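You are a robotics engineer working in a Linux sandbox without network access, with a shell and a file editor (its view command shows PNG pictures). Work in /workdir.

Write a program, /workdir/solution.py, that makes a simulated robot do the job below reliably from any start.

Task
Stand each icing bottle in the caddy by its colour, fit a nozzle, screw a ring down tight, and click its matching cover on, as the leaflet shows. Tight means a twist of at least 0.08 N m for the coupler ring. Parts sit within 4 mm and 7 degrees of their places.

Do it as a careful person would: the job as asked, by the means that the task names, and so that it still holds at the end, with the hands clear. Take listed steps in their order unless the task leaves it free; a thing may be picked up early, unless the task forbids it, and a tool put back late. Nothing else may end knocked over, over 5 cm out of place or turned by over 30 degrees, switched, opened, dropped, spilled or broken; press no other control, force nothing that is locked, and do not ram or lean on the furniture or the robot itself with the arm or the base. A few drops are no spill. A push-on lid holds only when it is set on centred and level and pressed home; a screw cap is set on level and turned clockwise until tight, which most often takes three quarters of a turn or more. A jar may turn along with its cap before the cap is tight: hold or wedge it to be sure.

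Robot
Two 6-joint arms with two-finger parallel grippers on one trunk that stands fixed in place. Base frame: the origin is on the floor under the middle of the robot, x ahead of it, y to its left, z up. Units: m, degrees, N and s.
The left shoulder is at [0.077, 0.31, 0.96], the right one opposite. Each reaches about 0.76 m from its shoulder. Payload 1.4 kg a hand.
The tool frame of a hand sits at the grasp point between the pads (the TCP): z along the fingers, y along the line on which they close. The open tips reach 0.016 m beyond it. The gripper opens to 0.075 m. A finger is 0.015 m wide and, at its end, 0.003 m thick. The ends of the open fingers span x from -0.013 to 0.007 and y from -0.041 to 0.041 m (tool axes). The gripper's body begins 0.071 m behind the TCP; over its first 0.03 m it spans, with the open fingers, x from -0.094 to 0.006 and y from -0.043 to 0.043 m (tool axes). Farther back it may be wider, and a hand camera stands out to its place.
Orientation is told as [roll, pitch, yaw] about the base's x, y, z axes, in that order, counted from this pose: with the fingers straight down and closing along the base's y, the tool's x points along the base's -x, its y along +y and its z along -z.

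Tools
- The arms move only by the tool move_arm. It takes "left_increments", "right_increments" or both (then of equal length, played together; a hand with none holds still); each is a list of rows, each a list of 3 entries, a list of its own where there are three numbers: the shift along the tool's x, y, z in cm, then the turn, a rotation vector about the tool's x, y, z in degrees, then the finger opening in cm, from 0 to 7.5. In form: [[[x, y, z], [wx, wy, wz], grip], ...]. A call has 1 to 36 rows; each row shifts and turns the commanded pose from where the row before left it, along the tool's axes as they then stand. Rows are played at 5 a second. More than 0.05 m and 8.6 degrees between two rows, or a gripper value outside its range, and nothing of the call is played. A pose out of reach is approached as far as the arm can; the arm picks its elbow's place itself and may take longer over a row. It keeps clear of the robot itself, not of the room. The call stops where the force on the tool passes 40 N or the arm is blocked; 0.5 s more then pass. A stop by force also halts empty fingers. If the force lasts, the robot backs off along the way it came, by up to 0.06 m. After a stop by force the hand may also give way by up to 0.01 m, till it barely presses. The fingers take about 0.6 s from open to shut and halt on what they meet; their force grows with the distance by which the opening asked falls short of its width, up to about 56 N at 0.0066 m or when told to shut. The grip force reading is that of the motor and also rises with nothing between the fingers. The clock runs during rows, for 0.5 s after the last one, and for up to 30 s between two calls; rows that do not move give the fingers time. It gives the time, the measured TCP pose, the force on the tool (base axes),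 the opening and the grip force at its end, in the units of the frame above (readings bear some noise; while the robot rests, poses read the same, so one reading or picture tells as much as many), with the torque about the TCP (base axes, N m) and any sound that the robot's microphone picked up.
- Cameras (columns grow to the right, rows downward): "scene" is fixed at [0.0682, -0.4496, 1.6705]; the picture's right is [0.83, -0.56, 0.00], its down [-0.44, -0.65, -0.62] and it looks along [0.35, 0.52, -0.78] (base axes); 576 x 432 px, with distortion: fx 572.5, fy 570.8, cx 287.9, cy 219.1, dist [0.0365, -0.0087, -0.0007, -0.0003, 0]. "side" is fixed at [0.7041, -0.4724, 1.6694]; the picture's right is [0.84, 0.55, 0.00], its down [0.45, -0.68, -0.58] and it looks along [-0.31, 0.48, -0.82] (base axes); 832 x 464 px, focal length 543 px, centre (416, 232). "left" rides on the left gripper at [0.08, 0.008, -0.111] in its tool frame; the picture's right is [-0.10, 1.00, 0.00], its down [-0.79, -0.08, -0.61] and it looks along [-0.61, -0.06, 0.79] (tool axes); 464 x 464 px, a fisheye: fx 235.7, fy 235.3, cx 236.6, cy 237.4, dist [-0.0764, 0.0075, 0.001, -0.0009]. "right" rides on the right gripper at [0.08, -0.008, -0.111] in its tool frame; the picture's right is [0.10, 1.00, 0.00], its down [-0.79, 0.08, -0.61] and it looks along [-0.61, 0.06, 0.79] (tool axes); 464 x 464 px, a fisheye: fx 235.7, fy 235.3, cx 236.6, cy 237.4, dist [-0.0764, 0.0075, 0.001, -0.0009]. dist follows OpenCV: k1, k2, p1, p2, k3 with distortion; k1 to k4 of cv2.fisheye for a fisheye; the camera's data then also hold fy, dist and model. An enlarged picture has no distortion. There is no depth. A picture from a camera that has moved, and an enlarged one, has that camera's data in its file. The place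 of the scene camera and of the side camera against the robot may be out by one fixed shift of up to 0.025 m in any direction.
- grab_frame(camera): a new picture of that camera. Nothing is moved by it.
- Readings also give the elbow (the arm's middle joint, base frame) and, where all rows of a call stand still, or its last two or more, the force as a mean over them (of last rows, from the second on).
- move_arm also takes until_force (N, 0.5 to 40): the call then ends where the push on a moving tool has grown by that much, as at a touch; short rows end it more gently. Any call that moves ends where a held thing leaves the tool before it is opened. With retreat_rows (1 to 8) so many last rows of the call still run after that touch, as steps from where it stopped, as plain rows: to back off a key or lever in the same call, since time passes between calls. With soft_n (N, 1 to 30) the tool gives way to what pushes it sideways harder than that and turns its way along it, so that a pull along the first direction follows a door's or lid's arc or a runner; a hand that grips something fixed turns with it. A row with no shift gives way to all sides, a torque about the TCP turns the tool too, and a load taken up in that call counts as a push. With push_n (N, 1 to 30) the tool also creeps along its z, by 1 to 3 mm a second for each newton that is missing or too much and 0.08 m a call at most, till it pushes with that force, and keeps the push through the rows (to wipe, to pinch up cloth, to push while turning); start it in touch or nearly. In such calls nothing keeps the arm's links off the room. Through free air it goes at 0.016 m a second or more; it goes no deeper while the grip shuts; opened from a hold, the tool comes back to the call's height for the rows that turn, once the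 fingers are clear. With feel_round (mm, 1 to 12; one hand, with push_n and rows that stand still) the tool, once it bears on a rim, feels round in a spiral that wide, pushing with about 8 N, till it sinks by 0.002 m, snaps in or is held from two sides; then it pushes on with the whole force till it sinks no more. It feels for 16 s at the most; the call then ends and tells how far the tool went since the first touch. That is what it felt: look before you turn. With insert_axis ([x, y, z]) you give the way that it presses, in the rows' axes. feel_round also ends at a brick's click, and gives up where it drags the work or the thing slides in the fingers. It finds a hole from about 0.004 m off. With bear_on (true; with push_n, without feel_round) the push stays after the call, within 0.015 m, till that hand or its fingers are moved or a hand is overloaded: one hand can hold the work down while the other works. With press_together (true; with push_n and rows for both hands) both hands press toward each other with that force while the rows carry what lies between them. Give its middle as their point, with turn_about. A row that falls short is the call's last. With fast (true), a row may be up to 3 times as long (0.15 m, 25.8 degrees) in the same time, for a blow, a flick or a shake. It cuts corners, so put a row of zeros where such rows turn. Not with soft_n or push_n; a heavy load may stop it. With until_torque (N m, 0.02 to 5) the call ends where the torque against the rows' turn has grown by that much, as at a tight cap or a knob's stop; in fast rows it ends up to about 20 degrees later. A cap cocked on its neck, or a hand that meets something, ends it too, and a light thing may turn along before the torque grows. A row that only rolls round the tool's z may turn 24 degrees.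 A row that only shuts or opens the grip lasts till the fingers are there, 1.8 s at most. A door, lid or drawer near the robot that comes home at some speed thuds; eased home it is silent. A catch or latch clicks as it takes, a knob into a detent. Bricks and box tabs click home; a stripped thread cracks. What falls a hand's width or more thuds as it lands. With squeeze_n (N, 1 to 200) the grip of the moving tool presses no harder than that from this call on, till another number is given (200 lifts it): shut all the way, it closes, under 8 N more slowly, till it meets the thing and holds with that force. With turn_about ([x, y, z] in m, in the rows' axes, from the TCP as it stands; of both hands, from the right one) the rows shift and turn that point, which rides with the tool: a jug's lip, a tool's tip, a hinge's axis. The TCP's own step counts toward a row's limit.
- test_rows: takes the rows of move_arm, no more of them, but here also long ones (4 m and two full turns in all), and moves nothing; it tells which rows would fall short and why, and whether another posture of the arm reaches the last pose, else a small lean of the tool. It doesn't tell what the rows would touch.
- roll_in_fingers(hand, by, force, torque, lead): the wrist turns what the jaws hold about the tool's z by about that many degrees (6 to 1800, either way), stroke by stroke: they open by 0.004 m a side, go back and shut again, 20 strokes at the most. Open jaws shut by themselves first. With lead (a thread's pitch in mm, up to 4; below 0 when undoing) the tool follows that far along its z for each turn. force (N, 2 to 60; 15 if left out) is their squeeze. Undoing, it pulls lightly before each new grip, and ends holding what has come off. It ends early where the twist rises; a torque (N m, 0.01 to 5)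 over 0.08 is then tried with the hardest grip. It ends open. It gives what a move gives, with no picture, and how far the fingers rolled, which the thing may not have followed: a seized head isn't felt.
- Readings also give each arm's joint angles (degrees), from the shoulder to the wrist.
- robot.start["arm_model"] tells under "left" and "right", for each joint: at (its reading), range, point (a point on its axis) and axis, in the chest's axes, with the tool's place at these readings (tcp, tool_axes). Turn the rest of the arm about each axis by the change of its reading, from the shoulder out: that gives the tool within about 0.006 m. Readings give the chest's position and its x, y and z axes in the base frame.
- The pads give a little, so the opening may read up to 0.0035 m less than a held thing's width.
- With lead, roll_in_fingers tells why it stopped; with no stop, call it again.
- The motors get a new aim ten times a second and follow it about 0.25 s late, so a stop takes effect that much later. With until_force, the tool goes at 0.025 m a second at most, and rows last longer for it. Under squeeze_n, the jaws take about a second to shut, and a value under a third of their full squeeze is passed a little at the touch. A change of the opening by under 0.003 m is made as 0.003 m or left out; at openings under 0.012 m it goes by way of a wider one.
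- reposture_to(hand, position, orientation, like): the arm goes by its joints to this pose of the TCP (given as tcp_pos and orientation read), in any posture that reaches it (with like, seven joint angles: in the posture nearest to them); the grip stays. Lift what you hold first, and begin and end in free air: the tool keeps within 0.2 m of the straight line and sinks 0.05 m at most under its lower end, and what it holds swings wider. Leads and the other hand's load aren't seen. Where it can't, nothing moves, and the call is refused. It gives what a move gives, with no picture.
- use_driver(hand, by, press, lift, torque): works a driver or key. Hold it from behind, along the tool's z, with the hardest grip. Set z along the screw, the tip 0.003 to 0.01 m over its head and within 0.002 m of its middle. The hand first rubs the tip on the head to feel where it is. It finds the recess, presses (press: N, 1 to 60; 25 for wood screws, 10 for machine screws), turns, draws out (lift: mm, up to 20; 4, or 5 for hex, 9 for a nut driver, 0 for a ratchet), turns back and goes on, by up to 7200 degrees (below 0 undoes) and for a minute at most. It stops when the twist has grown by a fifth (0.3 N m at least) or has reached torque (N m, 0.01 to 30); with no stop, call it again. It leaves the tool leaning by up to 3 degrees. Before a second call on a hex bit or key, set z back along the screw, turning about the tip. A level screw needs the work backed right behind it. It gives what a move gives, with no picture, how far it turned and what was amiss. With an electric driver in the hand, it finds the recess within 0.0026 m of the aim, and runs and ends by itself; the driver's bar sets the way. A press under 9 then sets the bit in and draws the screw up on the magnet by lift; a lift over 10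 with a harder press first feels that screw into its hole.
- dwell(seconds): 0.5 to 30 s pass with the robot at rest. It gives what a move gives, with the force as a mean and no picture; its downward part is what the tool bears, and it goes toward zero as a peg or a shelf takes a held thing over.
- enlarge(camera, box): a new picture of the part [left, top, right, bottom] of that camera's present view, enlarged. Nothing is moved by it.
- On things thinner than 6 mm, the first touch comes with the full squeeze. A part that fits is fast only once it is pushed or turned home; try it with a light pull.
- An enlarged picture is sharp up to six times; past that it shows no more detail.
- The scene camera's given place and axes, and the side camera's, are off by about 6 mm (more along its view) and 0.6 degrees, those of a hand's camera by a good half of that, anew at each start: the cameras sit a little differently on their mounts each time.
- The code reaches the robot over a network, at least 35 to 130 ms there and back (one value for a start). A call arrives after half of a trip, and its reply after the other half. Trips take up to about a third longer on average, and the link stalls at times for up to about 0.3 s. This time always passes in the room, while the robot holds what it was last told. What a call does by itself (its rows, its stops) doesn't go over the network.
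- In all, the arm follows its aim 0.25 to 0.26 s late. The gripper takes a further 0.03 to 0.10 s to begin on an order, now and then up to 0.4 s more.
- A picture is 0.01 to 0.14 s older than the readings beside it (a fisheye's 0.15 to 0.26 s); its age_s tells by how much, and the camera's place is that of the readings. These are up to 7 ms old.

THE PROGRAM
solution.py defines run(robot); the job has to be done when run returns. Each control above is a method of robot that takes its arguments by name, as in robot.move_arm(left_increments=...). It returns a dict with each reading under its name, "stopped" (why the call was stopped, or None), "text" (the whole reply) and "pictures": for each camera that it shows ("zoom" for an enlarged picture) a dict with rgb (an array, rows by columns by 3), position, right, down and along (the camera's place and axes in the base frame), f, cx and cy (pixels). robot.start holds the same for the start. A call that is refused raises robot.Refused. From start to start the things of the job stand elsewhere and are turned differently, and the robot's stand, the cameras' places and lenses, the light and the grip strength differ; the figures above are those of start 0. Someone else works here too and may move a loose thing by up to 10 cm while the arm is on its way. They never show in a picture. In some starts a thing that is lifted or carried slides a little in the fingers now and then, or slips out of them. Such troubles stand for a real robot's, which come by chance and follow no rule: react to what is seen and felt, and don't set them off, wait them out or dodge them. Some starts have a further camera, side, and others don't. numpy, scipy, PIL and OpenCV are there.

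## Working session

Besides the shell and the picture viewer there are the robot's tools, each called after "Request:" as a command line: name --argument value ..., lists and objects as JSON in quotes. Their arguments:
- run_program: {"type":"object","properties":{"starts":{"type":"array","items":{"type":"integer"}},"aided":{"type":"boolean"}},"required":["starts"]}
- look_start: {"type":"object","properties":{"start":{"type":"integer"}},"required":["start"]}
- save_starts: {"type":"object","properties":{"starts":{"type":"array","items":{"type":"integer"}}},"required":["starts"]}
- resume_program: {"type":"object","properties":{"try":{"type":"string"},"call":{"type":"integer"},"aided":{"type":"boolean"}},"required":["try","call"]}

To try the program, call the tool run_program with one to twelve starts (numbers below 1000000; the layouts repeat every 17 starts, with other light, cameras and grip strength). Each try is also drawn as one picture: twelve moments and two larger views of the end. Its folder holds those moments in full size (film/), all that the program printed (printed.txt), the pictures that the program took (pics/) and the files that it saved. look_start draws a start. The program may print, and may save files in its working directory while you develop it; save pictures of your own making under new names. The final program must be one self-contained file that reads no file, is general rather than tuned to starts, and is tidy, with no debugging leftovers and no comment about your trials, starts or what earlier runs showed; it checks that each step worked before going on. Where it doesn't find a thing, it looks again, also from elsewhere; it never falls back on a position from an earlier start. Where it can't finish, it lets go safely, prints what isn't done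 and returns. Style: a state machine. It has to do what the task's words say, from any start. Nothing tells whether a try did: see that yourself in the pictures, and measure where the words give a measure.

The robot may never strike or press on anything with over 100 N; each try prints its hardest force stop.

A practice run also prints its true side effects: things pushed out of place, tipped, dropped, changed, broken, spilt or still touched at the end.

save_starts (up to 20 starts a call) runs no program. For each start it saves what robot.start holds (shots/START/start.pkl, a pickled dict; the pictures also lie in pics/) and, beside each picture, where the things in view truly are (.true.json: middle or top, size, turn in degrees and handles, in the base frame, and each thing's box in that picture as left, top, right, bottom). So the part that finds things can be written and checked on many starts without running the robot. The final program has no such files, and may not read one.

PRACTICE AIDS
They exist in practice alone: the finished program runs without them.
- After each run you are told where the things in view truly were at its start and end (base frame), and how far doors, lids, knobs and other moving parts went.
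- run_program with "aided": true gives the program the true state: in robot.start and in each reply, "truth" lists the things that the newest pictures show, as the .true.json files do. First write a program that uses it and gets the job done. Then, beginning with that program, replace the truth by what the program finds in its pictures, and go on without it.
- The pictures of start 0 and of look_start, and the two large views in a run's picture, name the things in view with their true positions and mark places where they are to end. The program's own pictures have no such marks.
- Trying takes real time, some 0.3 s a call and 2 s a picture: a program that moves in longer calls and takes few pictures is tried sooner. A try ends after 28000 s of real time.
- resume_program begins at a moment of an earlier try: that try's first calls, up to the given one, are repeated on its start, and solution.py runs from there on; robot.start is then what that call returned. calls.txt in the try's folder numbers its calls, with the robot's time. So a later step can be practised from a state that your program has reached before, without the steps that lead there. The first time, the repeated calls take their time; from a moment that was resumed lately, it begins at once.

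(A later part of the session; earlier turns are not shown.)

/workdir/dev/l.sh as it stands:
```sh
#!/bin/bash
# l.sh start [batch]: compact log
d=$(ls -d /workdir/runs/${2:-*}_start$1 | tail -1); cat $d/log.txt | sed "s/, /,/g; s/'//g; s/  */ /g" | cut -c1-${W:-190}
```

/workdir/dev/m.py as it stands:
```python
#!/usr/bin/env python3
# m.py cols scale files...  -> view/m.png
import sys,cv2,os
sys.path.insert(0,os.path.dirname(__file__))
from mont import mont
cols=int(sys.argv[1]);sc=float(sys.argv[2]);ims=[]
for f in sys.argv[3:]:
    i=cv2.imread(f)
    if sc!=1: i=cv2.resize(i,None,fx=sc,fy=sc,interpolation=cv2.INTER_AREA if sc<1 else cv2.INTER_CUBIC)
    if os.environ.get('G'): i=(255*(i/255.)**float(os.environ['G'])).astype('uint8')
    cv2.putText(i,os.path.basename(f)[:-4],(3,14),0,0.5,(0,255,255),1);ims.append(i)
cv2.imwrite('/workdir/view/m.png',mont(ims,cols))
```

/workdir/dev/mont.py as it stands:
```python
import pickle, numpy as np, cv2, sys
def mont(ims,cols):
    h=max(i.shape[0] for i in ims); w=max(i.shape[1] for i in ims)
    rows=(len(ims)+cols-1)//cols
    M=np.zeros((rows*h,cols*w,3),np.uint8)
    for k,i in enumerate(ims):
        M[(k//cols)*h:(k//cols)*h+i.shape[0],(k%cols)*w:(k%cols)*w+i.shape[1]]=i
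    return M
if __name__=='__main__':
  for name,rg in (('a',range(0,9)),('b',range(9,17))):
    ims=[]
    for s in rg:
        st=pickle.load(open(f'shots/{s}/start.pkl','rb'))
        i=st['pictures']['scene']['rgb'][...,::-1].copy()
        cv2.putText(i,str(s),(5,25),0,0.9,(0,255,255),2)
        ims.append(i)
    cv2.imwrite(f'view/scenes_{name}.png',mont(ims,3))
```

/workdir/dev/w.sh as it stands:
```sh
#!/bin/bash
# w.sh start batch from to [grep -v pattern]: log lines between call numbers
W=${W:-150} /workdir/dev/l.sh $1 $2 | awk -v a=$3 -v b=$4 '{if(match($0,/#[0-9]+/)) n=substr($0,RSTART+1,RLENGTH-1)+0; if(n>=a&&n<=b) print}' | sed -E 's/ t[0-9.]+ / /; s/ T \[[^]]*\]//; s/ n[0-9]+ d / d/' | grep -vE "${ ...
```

View /workdir/runs/021_start104/film.png

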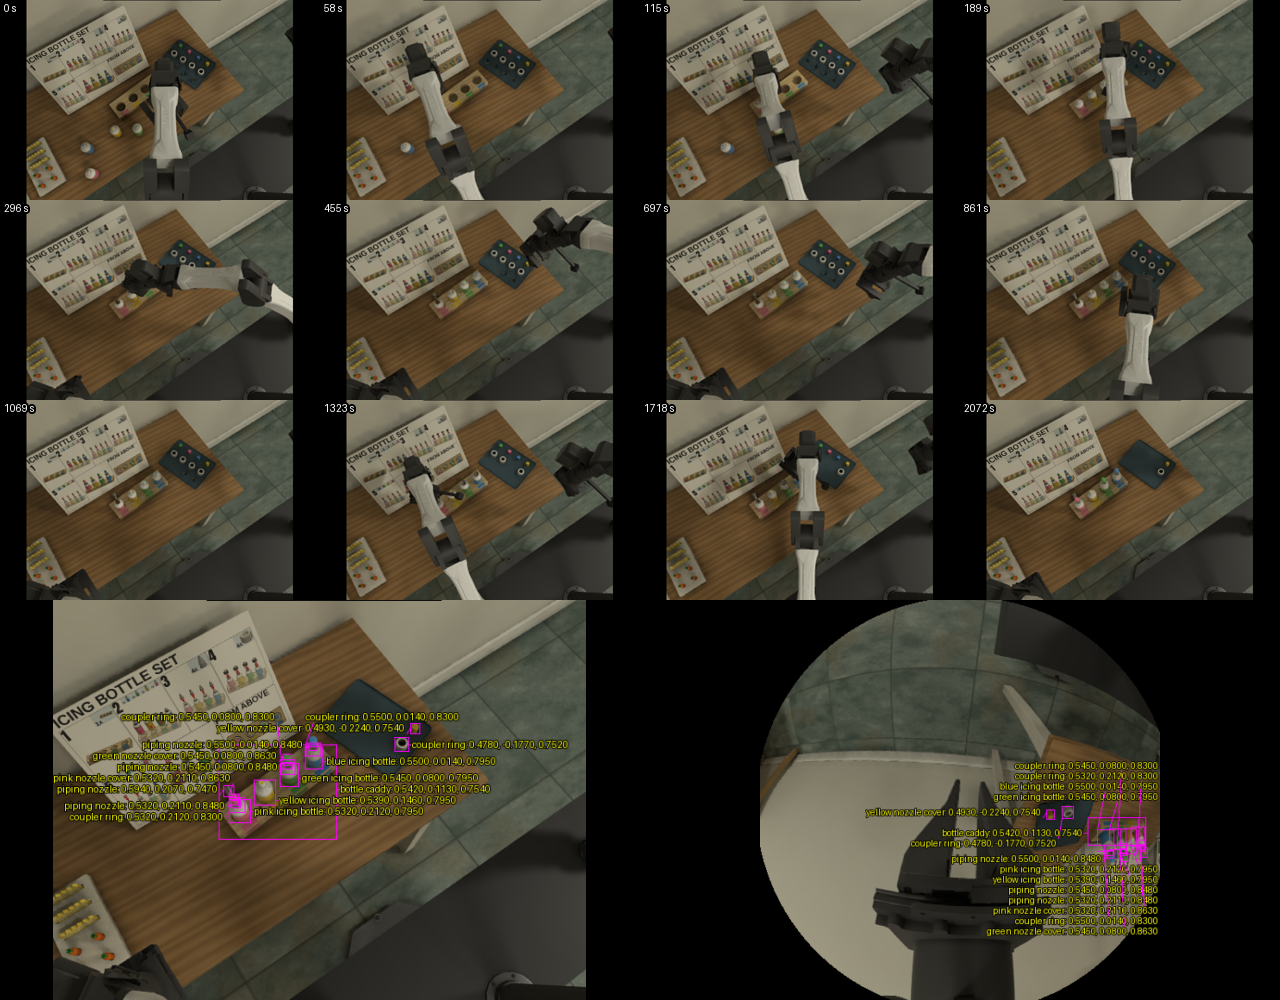

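```bash
cd /workdir && dev/w.sh 104 021 244 290 'caddy q|leaflet|ring q|cover q|pink bottle|green bottle|blue bottle| nozzle q' | cut -c1-150; grep -E "^== (fetch|lower)" runs/021_start104/log.txt | cut -c1-120 | head -14
```

```text
#244 r n1 [601.5,-92.4,753.3] F [2.2,1.6,-0.5] o 31.5 0.0 lag [-1.2,-0.8,-1.5]
#245 r n1 [601.9,-91.4,753.9] F [6.6,4.4,-1.9] o 31.5 0.1 lag [-0.9,0.2,-0.9]
#246 r n2 {squeeze_n: 8} [601.8,-90.5,754.1] F [-0.1,-1.0,0.3] o 16.8 9.9 lag [-0.5,0.9,-0.3]
#247 r n4 [602.2,-90.2,773.3] F [0.2,-0.5,-3.0] o 16.8 9.9 lag [0.3,0.3,-2.8]
 seer#248 nozzle* q0.73/0.70 sh0.63 d[5.0,-0.0,0.6] 1.8 own [4.0,0.3,18.9] lean 1.2 ERR[-7,-7,2] 
== carry real343 (nozzle,yellow) nozzle 
#250 l n8 [250.2,462.0,959.7] F [-2.6,-2.7,-2.3] o 14.0 0.0 lag [0.3,2.4,-0.3]
#251 r n15 [533.6,134.9,913.7] F [3.6,3.1,-0.7] o 16.8 10.1 lag [-2.7,-3.6,1.0]
 seer#252 nozzle* q0.52/0.51 sh0.64 d[2.1,2.1,-0.4] 0.9 own [3.6,0.3,19.5] lean 3.6 ERR[-2,-7,3] 
 seer#252 yellow bottle q0.81/0.83 sh0.68 d[0.1,-0.3,0.2] 0.4 own [-34.1,-0.1,9.0] lean 0.6 ERR[-2,-8,0] 
#253 l n2 [249.3,459.1,941.2] F [2.7,2.0,1.9] o 14.0 0.0 lag [-0.5,-1.0,1.1]
== lower real353 (nozzle,yellow) nozzle (right,tilt,43.1,yaw,42.6,2.0) 
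#254 r n5 [537.1,137.6,867.9] F [-9.0,-6.8,-0.4] o 16.8 10.4 lag [0.5,-0.8,3.4]
 seer#255 nozzle* q0.60/0.60 sh0.61 d[1.7,1.8,-0.3] 0.8 own [3.7,0.4,19.3] lean 0.5 ERR[-2,-8,0] 
 seer#255 yellow bottle q0.76/0.72 sh0.67 d[-0.8,-1.3,1.0] 0.5 own [-34.1,-0.1,8.9] lean 0.6 ERR[-2,-8,0] 
 seel#256 yellow bottle q0.75/0.78 sh0.66 d[0.6,-1.0,-0.5] 0.3 own [-34.0,-0.1,9.0] lean 0.6 ERR[-2,-8,0] 
 seel#256 nozzle* q0.19/0.54 sh1.00 d[-35.5,27.9,15.4] 0.4 own [6.2,0.3,20.3] lean 5.4 ERR[-2,-8,-2] 
#257 r n1 [536.4,137.3,859.9] F [9.7,9.0,-1.9] o 16.8 9.7 lag [-0.1,-0.8,-3.9]
#258 r n1 [536.1,137.6,858.8] F [6.9,6.5,-1.2] o 16.8 10.1 lag [-0.4,-0.6,-2.0]
#259 r n1 [535.9,138.8,858.6] F [4.4,3.4,0.9] o 16.8 10.4 lag [-0.6,0.6,0.8]
 seer#260 nozzle* q0.63/0.63 sh0.68 d[-1.7,-2.1,2.3] 3.5 own [5.2,0.2,18.4] lean 3.8 ERR[-3,-7,2] 
 seer#260 yellow bottle q0.68/0.70 sh0.64 d[-0.4,-0.2,0.3] 0.3 own [-34.0,-0.1,9.0] lean 0.5 ERR[-2,-8,0] 
 seel#261 yellow bottle q0.84/0.89 sh0.62 d[4.2,-4.0,-2.8] 0.3 own [-34.0,-0.1,9.0] lean 0.5 ERR[-2,-8,0] 
 seel#261 nozzle* q0.26 sh0.25 d[7.7,-6.6,-3.6] 0.1 own [5.3,0.1,18.2] lean 3.9 HIDDEN
#262 r n1 [538.4,139.7,852.7] F [7.6,7.2,0.9] o 16.8 10.1 lag [1.8,1.1,-0.1]
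#263 r n1 [536.6,138.9,852.3] F [8.7,7.7,-1.5] o 16.8 9.8 lag [0.1,0.3,-0.4]
#264 r n1 [536.7,139.2,851.0] F [-0.2,-0.6,1.1] o 16.8 10.1 lag [0.2,0.6,1.5]
#265 r n1 [539.2,140.7,851.3] F [3.3,4.1,3.3] o 16.8 10.6 lag [2.4,1.9,5.1]
#266 r n2 [540.8,143.1,851.1] F [3.9,2.7,5.1] o 16.8 10.1 lag [3.7,4.1,8.2]
PRINT lower: the nozzle is held up 10 mm over its place
== recover real369 (nozzle,yellow) nozzle 
#267 r n2 [541.9,143.6,852.0] F [-5.9,-5.4,-0.2] o 16.8 10.3 lag [1.1,0.4,0.9]
== carry real371 (nozzle,yellow) nozzle 
#268 l n1 [250.5,460.0,960.3] F [-4.8,-2.6,-2.2] o 14.0 0.1 lag [0.5,0.1,0.3]
#269 r n5 [536.8,139.4,909.1] F [-3.8,-3.8,-1.6] o 16.8 10.2 lag [0.2,0.7,-2.9]
 seer#270 nozzle* q0.62/0.58 sh0.79 d[-4.7,-5.3,-0.6] 1.7 own [5.7,0.2,19.1] lean 1.5 ERR[-2,-7,1] 
 seer#270 yellow bottle q0.63/0.84 sh0.67 d[0.5,-0.4,-0.4] 0.9 own [-33.0,0.3,9.0] lean 0.1 ERR[-2,-7,0] 
#271 l n2 [248.3,459.4,940.4] F [2.6,1.4,1.1] o 14.0 0.1 lag [-1.5,-0.6,0.4]
== lower real376 (nozzle,yellow) nozzle (right,tilt,52.3,yaw,42.6,2.0) 
#272 r n5 [535.2,137.9,866.1] F [-0.9,-0.4,1.7] o 16.8 10.6 lag [-1.2,0.6,0.6]
 seer#273 nozzle* q0.54/0.59 sh0.71 d[-2.6,-2.6,0.9] 3.2 own [5.7,0.1,18.3] lean 2.8 ERR[-3,-7,0] 
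 seer#273 yellow bottle q0.84/0.84 sh0.66 d[-0.7,-0.4,-0.2] 1.4 own [-32.5,-0.2,8.3] lean 1.2 ERR[-2,-7,-1] 
 seel#274 yellow bottle q0.74/0.76 sh0.64 d[2.8,-3.1,-1.5] 0.9 own [-32.4,-0.6,8.8] lean 0.9 ERR[-2,-7,0] 
 seel#274 nozzle* q0.22/0.40 sh1.00 d[-17.5,13.0,7.3] 0.1 own [5.8,0.1,18.2] lean 2.8 MISSING
#275 r n1 [535.5,135.7,857.4] F [9.2,8.9,-1.0] o 16.8 10.3 lag [-1.0,-1.7,-4.5]
#276 r n1 [535.8,135.2,856.7] F [6.6,6.5,-1.9] o 16.8 10.1 lag [-0.8,-2.2,-2.2]
#277 r n1 [537.1,136.8,857.9] F [3.4,4.0,-0.4] o 16.8 10.8 lag [0.2,-0.8,2.0]
 seer#278 nozzle* q0.57/0.59 sh0.72 d[-2.5,-2.6,0.3] 1.0 own [5.8,0.1,18.0] lean 1.1 ERR[-1,-9,2] 
 seer#278 yellow bottle q0.83/0.81 sh0.62 d[0.5,0.1,-0.1] 0.4 own [-32.3,-0.6,8.8] lean 1.0 ERR[-2,-7,0] 
 seel#279 yellow bottle q0.81/0.84 sh0.59 d[4.9,-4.3,-3.1] 0.5 own [-32.3,-0.6,8.8] lean 0.9 ERR[-2,-7,0] 
 seel#279 nozzle* q0.44 sh0.39 d[-14.5,9.5,6.2] 0.6 own [6.8,0.0,16.6] lean 1.5 ERR[-3,-10,1] 
#280 r n1 [538.7,139.8,856.9] F [0.6,-1.0,1.5] o 16.8 10.3 lag [0.5,1.0,4.2]
#281 r n1 [539.4,140.0,854.0] F [-8.2,-8.1,0.5] o 16.8 10.2 lag [1.1,1.3,1.3]
#282 r n1 [538.3,138.9,852.0] F [2.5,2.2,-0.5] o 16.8 10.6 lag [0.1,0.2,-0.7]
#283 r n1 [538.2,139.0,851.1] F [1.9,2.6,1.6] o 16.8 9.7 lag [0.0,0.2,1.7]
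#284 r n1 [539.7,140.5,850.5] F [-3.5,-3.6,1.3] o 16.8 10.4 lag [1.3,1.6,4.3]
#285 r n1 [540.3,140.9,849.9] F [0.0,0.4,5.0] o 16.8 10.3 lag [1.8,1.9,7.0]
#286 r n2 [541.9,143.8,849.3] F [-2.4,-2.2,6.5] o 16.8 10.6 lag [3.3,4.7,9.8]
PRINT lower: the nozzle is held up 8 mm over its place
== recover real395 (nozzle,yellow) nozzle 
#287 r n2 [544.7,145.5,850.9] F [-5.0,-4.8,2.2] o 16.8 10.5 lag [2.6,1.6,1.6]
== carry real397 (nozzle,yellow) nozzle 
#288 l n1 [249.9,460.8,960.8] F [-3.7,-2.9,-2.9] o 14.0 0.0 lag [-0.2,0.8,0.8]
#289 r n5 [536.6,137.1,903.4] F [-1.1,-1.1,-3.0] o 16.8 10.1 lag [-1.4,-1.4,-8.7]
 seer#290 nozzle* q0.49/0.50 sh0.82 d[-4.0,-4.4,-0.5] 2.7 own [7.1,0.1,17.4] lean 1.2 ERR[-3,-10,1] 
 seer#290 yellow bottle q0.80/0.80 sh0.65 d[0.9,0.8,-0.7] 1.1 own [-32.2,-0.7,8.8] lean 1.1 ERR[-2,-8,0] 
== fetch real43 ('bottle', 'pink') pink bottle ('left', 'tilt', 16.0, 'yaw', 25.6, 2.39) 
== lower real72 ('bottle', 'pink') pink bottle ('left', 'tilt', 16.5, 'yaw', -11.5, 2.0) 
== fetch real93 ('bottle', 'yellow') yellow bottle ('left', 'tilt', 16.0, 'yaw', -3.4, 2.39) 
== lower real116 ('bottle', 'yellow') yellow bottle ('left', 'tilt', 16.5, 'yaw', -18.7, 2.0) 
== fetch real141 ('bottle', 'green') green bottle ('left', 'tilt', 16.0, 'yaw', -16.5, 2.39) 
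== lower real169 ('bottle', 'green') green bottle ('left', 'tilt', 16.5, 'yaw', -25.3, 2.0) 
== fetch real196 ('bottle', 'blue') blue bottle ('left', 'tilt', 24.0, 'yaw', 15.1, 2.15) 
== lower real221 ('bottle', 'blue') blue bottle ('left', 'tilt', 24.7, 'yaw', -46.2, 1.87) 
== fetch real251 ('nozzle', 'pink') nozzle ('left', 'tilt', 37.0, 'yaw', -39.5, 2.13) 
== lower real293 ('nozzle', 'pink') nozzle ('left', 'tilt', 35.6, 'yaw', -11.3, 2.0) 
== fetch real313 ('nozzle', 'yellow') nozzle ('right', 'tilt', 42.0, 'yaw', -9.0, 1.75) 
== lower real353 ('nozzle', 'yellow') nozzle ('right', 'tilt', 43.1, 'yaw', 42.6, 2.0) 
== lower real376 ('nozzle', 'yellow') nozzle ('right', 'tilt', 52.3, 'yaw', 42.6, 2.0) 
== lower real403 ('nozzle', 'yellow') nozzle ('right', 'tilt', 53.6, 'yaw', 42.5, 2.0) 
```

```bash
cd /workdir && ls runs/021_start104/dbg | awk '$1>"0250" && $1<"0355"' | tr '\n' ' '
```

```text
0252.jpg 0255.jpg 0256.jpg 0260.jpg 0261.jpg 0270.jpg 0273.jpg 0274.jpg 0278.jpg 0279.jpg 0290.jpg 0293.jpg 0294.jpg 0298.jpg 0299.jpg 0308.jpg 0311.jpg 0312.jpg 0316.jpg 0317.jpg 0328.jpg 0331.jpg 0332.jpg 0336.jpg 0337.jpg 0346.jpg 0347.jpg 0351.jpg 0352.jpg 
```

```bash
cd /workdir && d=runs/021_start104/dbg; python3 dev/m.py 3 0.9 $d/0255.jpg $d/0256.jpg $d/0260.jpg $d/0261.jpg $d/0278.jpg $d/0279.jpg
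```

```text
(no output)
```

View /workdir/view/m.png

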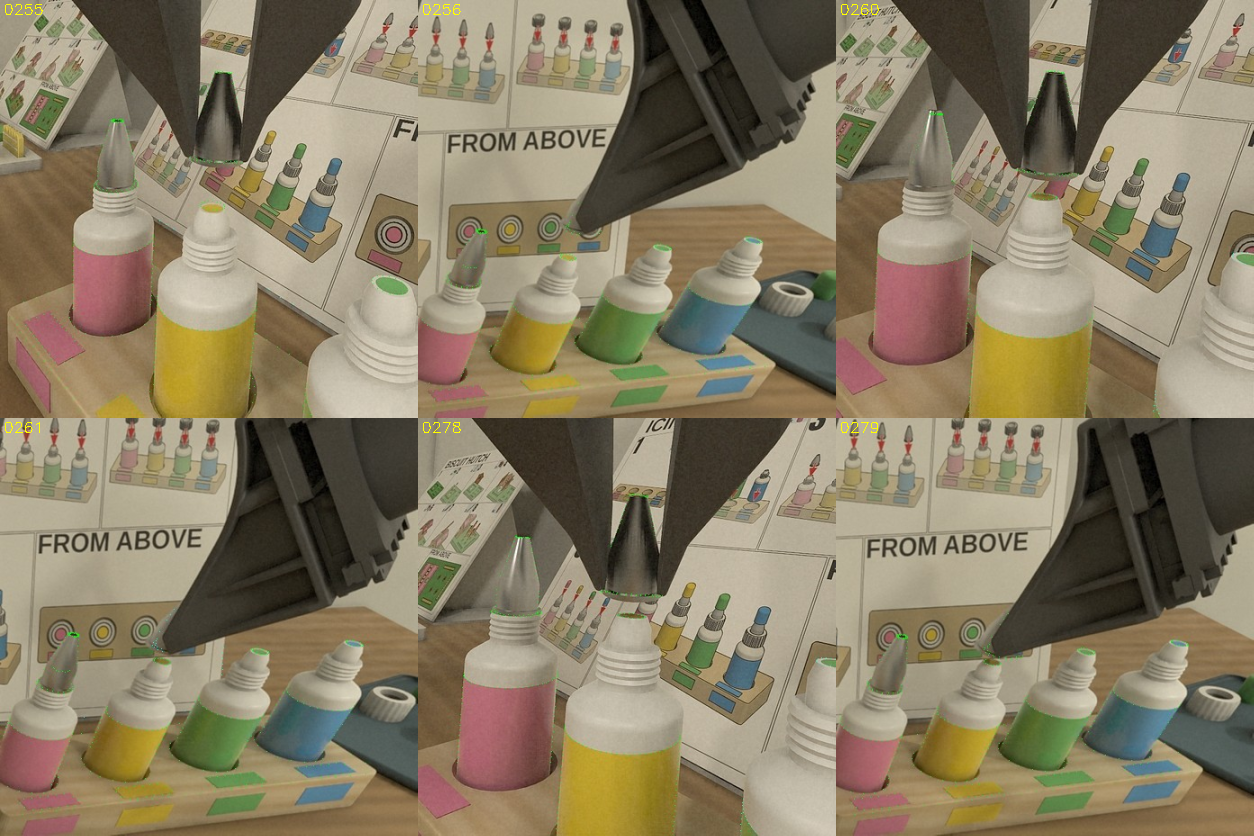

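```bash
cd /workdir && dev/w.sh 104 021 328 352 'caddy q|leaflet|ring q|cover q|pink bottle|green bottle|blue bottle' | cut -c1-150;  dev/w.sh 106 021 250 262 'caddy q|leaflet|ring q|cover q|pink bottle|green bottle|blue bottle| nozzle q' | cut -c1-150; d=runs/021_start104/dbg; python3 dev/m.py 4 0.7 $d/0336.jpg $d/0337.jpg $d/0346.jpg $d/0347.jpg
```

```text
 seer#328 nozzle* q0.57/0.55 sh0.78 d[-3.7,-4.1,-0.3] 3.9 own [6.6,0.1,17.7] lean 2.2 ERR[-3,-8,1] 
 seer#328 yellow bottle q0.81/0.81 sh0.67 d[-0.6,-0.8,0.9] 0.5 own [-32.3,-0.8,8.8] lean 0.9 ERR[-2,-7,0] 
 seer#328 nozzle q0.44/0.52 sh1.00 d[-3.0,-5.1,2.0] 0.3 own [-0.2,0.4,83.0] lean 0.1 ERR[0,-7,-1] 
#329 l n2 [249.9,460.7,939.3] F [2.9,2.9,1.7] o 14.0 0.0 lag [0.0,0.7,-0.7]
== lower real457 (nozzle,yellow) nozzle (right,tilt,54.1,yaw,42.5,2.0) 
#330 r n5 [535.3,137.1,865.6] F [0.7,0.2,1.8] o 16.5 9.7 lag [-2.0,-1.1,0.3]
 seer#331 nozzle* q0.43/0.60 sh0.63 d[-0.2,-0.2,0.6] 4.0 own [6.2,-0.1,16.5] lean 3.8 ERR[-4,-8,0] 
 seer#331 yellow bottle q0.77/0.83 sh0.66 d[-0.6,-0.6,0.4] 0.9 own [-32.4,-0.7,8.8] lean 0.9 ERR[-2,-7,0] 
 seer#331 nozzle q0.47/0.39 sh1.00 d[-4.3,-7.5,1.3] 0.5 own [-0.2,0.4,83.0] lean 0.1 ERR[0,-7,-1] 
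 seel#332 yellow bottle q0.73/0.77 sh0.68 d[-3.9,3.1,2.5] 0.6 own [-32.3,-0.7,8.9] lean 0.8 ERR[-2,-7,0] 
 seel#332 nozzle q0.61/0.59 sh1.00 d[-11.6,7.9,5.9] 0.2 own [-0.2,0.4,83.0] lean 0.1 ERR[0,-7,-1] 
#333 r n1 [535.9,136.9,854.8] F [8.1,7.1,-1.4] o 16.5 9.6 lag [-1.3,-1.2,-6.4]
#334 r n1 [537.8,137.0,855.5] F [6.5,6.2,-1.9] o 16.5 9.1 lag [0.3,-1.3,-2.7]
#335 r n1 [537.0,138.4,853.6] F [6.0,6.9,-0.6] o 16.5 9.8 lag [-0.6,0.1,-1.6]
 seer#336 nozzle* q0.64/0.63 sh0.69 d[-1.1,-1.2,0.1] 0.3 own [6.3,-0.1,16.3] lean 1.0 ERR[-4,-8,2] 
 seer#336 yellow bottle q0.81/0.81 sh0.58 d[0.1,0.2,-0.0] 0.8 own [-32.3,-0.8,8.9] lean 0.8 ERR[-2,-7,0] 
 seer#336 nozzle q0.40/0.64 sh0.99 d[-0.9,-1.7,0.7] 0.4 own [-0.3,0.3,84.4] lean 0.0 ERR[-1,-7,0] 
 seel#337 yellow bottle q0.84/0.84 sh0.54 d[-4.2,3.4,2.8] 0.6 own [-32.3,-0.7,8.9] lean 0.8 ERR[-2,-7,0] 
 seel#337 nozzle q0.61/0.63 sh1.00 d[-14.7,9.8,6.5] 1.6 own [-0.3,0.3,83.9] lean 0.8 ERR[-1,-7,0] 
 seel#337 nozzle* q0.41 sh0.37 d[-2.4,5.2,1.9] 0.6 own [5.0,0.0,18.1] lean 1.0 ERR[-1,-7,1] 
#338 r n1 [537.3,137.3,851.1] F [8.0,7.8,-1.8] o 16.5 9.2 lag [1.2,0.5,-1.1]
#339 r n1 [536.5,136.6,852.0] F [5.8,6.0,-0.8] o 16.5 9.8 lag [0.4,-0.2,-0.2]
#340 r n1 [536.9,137.2,850.8] F [6.1,6.8,-0.2] o 16.5 10.0 lag [0.8,0.1,1.7]
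#341 r n1 [536.6,137.8,850.3] F [-0.9,-0.5,1.7] o 16.5 10.0 lag [0.5,0.6,4.5]
#342 r n1 [537.8,139.3,849.2] F [-5.4,-3.5,4.0] o 16.5 9.9 lag [1.6,2.2,6.7]
#343 r n2 [541.3,143.0,849.9] F [4.7,3.5,4.5] o 16.5 9.5 lag [4.8,5.6,10.7]
== release real474 (nozzle,yellow) nozzle 
#344 r n2 [541.4,143.6,850.0] F [1.4,3.2,0.5] o 31.5 0.0 ["right hand out of reach,approached as far as the arm can: row 1 (
#345 r n6 [506.6,108.9,850.1] F [4.4,4.6,-0.9] o 31.5 0.1 lag [-5.5,-5.8,-15.9]
== inspect real477 (nozzle,yellow) nozzle 
 seer#346 yellow bottle q0.91 sh0.47 d[0.7,-0.1,0.4] 0.3 own [-32.4,-0.1,8.9] lean 0.8 ERR[-1,-8,0] 
 seer#346 nozzle q0.54/0.55 sh0.53 d[-13.3,-22.8,1.2] 0.7 own [-0.0,0.4,83.8] lean 1.0 ERR[1,-8,0] 
 seel#347 yellow bottle q0.79/0.80 sh0.56 d[-4.1,3.6,2.8] 0.6 own [-32.7,-0.1,8.9] lean 0.8 ERR[-1,-8,0] 
 seel#347 nozzle q0.57/0.55 sh1.00 d[-13.3,8.9,6.3] 0.7 own [-0.0,0.4,83.6] lean 1.2 ERR[1,-8,0] 
#348 r n29 [250.9,-464.5,953.8] F [3.6,-2.4,2.6] o 31.5 0.0 lag [0.5,-4.5,-6.3]
#349 l n15 [447.3,167.5,922.9] F [-4.9,1.5,0.0] o 75.0 0.1 lag [-3.7,0.6,1.3]
#350 r n11 [245.8,-222.9,937.7] F [3.2,1.2,1.3] o 16.8 0.0 lag [-4.1,-0.7,-2.3]
 seel#351 yellow bottle q0.96 sh0.56 d[-2.7,1.3,2.0] 0.8 own [-32.7,-0.0,8.9] lean 0.7 ERR[-1,-8,0] 
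 seel#351 nozzle q0.25/0.12 sh1.00 d[-1.5,0.1,-0.7] 1.7 own [0.0,0.0,84.0] lean 0.7 MISSING
 seer#352 yellow bottle q0.84/0.86 sh0.51 d[-1.1,-0.9,0.7] 0.2 own [-32.7,-0.0,8.9] lean 0.7 ERR[-2,-7,0] 
 seer#352 nozzle q0.48/0.57 sh0.61 d[10.0,11.1,-5.1] 0.5 own [0.1,0.5,83.6] lean 1.1 ERR[0,-8,-1] 
PRINT inspect: the nozzle is not seen where it was set down
== recover real491 (nozzle,yellow) nozzle 
#250 r n5 [514.7,20.9,866.7] F [-0.3,0.2,1.4] o 16.3 10.4 lag [-0.2,-0.3,1.3]
 seer#251 nozzle* q0.73/0.74 sh0.65 d[0.6,0.5,-0.4] 0.3 own [3.9,0.2,20.0] lean 0.8 ERR[3,-4,1] 
 seer#251 yellow bottle q0.83/0.85 sh0.67 d[-0.1,-0.1,0.2] 0.1 own [-32.5,0.6,8.8] lean 0.6 ERR[2,-4,0] 
 seel#252 yellow bottle q0.77/0.77 sh0.65 d[2.1,-2.6,-1.7] 0.3 own [-32.5,0.6,8.8] lean 0.6 ERR[2,-4,0] 
 seel#252 nozzle* q0.27/0.49 sh1.00 d[-32.5,32.9,15.9] 0.4 own [5.0,-0.1,20.3] lean 2.3 ERR[2,-4,0] 
#253 r n1 [514.5,19.9,859.6] F [9.5,7.8,-0.2] o 16.3 10.8 lag [-0.8,-1.6,-3.4]
#254 r n1 [514.6,20.3,858.6] F [4.6,4.3,1.1] o 16.3 10.8 lag [-0.8,-1.3,-1.5]
#255 r n1 [515.5,21.1,856.6] F [-8.7,-5.1,-1.3] o 16.3 10.5 lag [0.1,-0.5,-0.5]
 seer#256 nozzle* q0.73/0.73 sh0.75 d[-2.3,-2.1,2.0] 1.1 own [4.9,0.0,20.1] lean 0.8 ERR[2,-5,0] 
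 seer#256 yellow bottle q0.97 sh0.55 d[-0.2,-0.2,0.7] 0.8 own [-32.5,0.6,8.8] lean 0.6 ERR[2,-4,0] 
 seel#257 yellow bottle q0.88/0.84 sh0.51 d[-1.1,1.1,0.7] 0.4 own [-32.5,0.6,8.8] lean 0.5 ERR[2,-4,0] 
 seel#257 nozzle* q0.21 sh1.00 d[-38.5,39.3,20.2] 0.2 own [4.8,0.0,20.2] lean 0.9 MISSING
#258 r n1 [515.3,22.2,855.8] F [1.1,1.0,1.2] o 16.3 10.9 lag [-0.2,0.3,1.7]
#259 r n1 [515.5,22.1,852.5] F [0.5,0.5,1.1] o 16.3 10.8 lag [-0.1,0.1,1.7]
#260 r n1 [515.4,21.7,848.7] F [1.5,1.8,5.5] o 16.3 10.3 lag [-0.2,-0.2,1.1]
#261 r n1 [517.4,23.1,848.0] F [-6.3,-5.2,5.3] o 16.3 11.0 lag [1.7,1.1,3.7]
PRINT lower: the nozzle is held up 6 mm over its place
== recover real376 (nozzle,yellow) nozzle 
#262 r n1 [518.1,23.8,849.0] F [-6.6,-4.9,0.0] o 16.3 10.6 lag [0.6,0.7,1.0]
== carry real378 (nozzle,yellow) nozzle 
```

View /workdir/view/m.png

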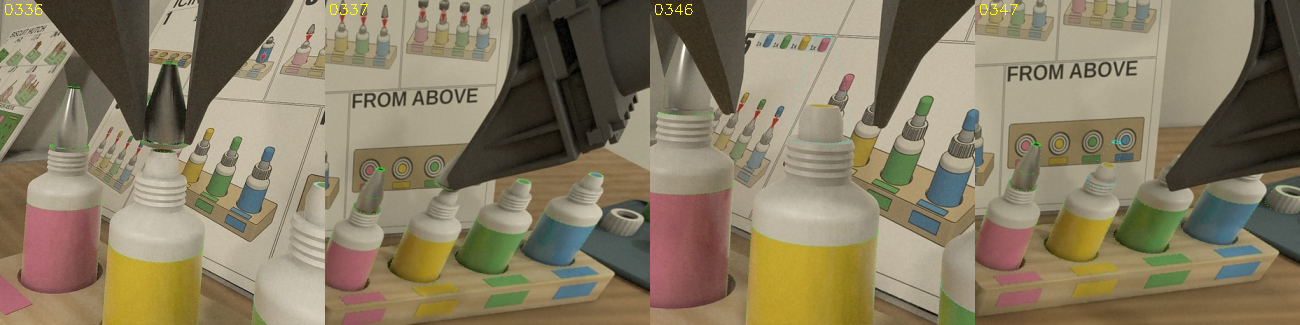

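```bash
cd /workdir && ls runs/021_start104/pics | sed -n '1,6p;60,64p'; ls runs/021_start104/pics | wc -l; cat runs/021_start104/pics/$(ls runs/021_start104/pics | grep json | sed -n 40p) | tr -d ' \n' | cut -c1-700; echo; sed -n '254,257p' runs/021_start104/calls.txt | cut -c1-200; ls runs/021_start104/ck | head -30 | tr '\n' ' '
```

```text
000_left.json
000_left.png
000_right.json
000_right.png
000_scene.json
000_scene.png
094_zoom.png
096_left.json
096_left.png
1007_zoom.json
1007_zoom.png
1136
{"position":[0.1517,-0.2149,1.0422],"right":[-0.2308,0.973,0.0026],"down":[0.6212,0.1454,0.7701],"along":[0.7489,0.1794,-0.6379],"f":767.4,"cx":-344.4,"cy":-63.3,"age_s":0.162}

254 291.4 s move_arm
255 291.5 s enlarge
256 292.1 s enlarge
257 293.4 s move_arm
0008_choose.ck 0008_search.ck 0011_choose.ck 0011_search.ck 0020_choose.ck 0041_lower.ck 0061_choose.ck 0082_lower.ck 0102_choose.ck 0123_lower.ck 0144_choose.ck 0165_lower.ck 0187_choose.ck 0210_lower.ck 0227_choose.ck 0253_lower.ck 0266_recover.ck 0271_lower.ck 0286_recover.ck 0291_lower.ck 0304_recover.ck 0309_lower.ck 0324_recover.ck 0329_lower.ck 0352_recover.ck 0353_choose.ck 0353_search.ck 0509_choose.ck 0509_search.ck 0656_choose.ck 
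```

View /workdir/view/m.png

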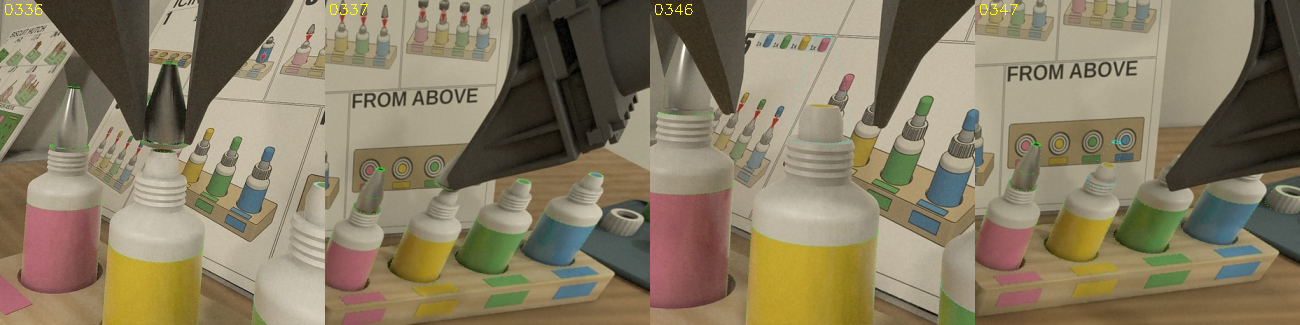

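```bash
cd /workdir && ls runs/021_start104/pics | grep png | sort -n | sed -n '1,14p;$p' | tr '\n' ' '; echo; ls runs/021_start104/dbg | sed -n '1,10p;$p' | tr '\n' ' '; ls runs/021_start104/dbg | wc -l
```

```text
000_left.png 000_right.png 000_scene.png 000_side.png 003_left.png 006_left.png 010_right.png 012_right.png 013_zoom.png 016_right.png 017_zoom.png 019_right.png 020_zoom.png 023_right.png 1643_zoom.png 
0003.jpg 0005.jpg 0008.jpg 0010.jpg 0011.jpg 0013.jpg 0014.jpg 0016.jpg 0017.jpg 0019.jpg 1573.jpg 564
```

```bash
cd /workdir && python3 - <<'E'
import sys;sys.path.insert(0,'dev');from r import *
sub('dev/rp.py','''    f=glob.glob(f'{run}/pics/{n:03d}_*.json');f=[x for x in f if 'true' not in x]
    if not f: return None
''','''    if run not in _M:
        a=sorted(int(x[:4]) for x in os.listdir(run+'/dbg'));b=sorted((x for x in os.listdir(run+'/pics') if x.endswith('.json') and 'true' not in x and not x.startswith('000')),key=lambda x:int(x.split('_')[0]))
        _M[run]=dict(zip(a,b))
    if n not in _M[run]: return None
    f=[run+'/pics/'+_M[run][n]]
''','def pic_data','_M={}\ndef pic_data')
E
cd dev && python3 f1.py
```

```text
021_start104 256 eye [-0.14  0.94 -0.29] px 0.6809666718943858
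021_start106 252 eye [ 0.01  0.94 -0.35] px 0.7130976686245462
021_start107 211 eye [ 0.36 -0.81 -0.46] px 0.853443689376982
021_start105 1038 eye [ 0.01 -0.94 -0.35] px 0.7009743482313698
021_start107 44 eye [ 0.4  -0.8  -0.46] px 0.7692550429960638
021_start105 253 eye [-0.06  0.95 -0.31] px 0.696036657718715
```

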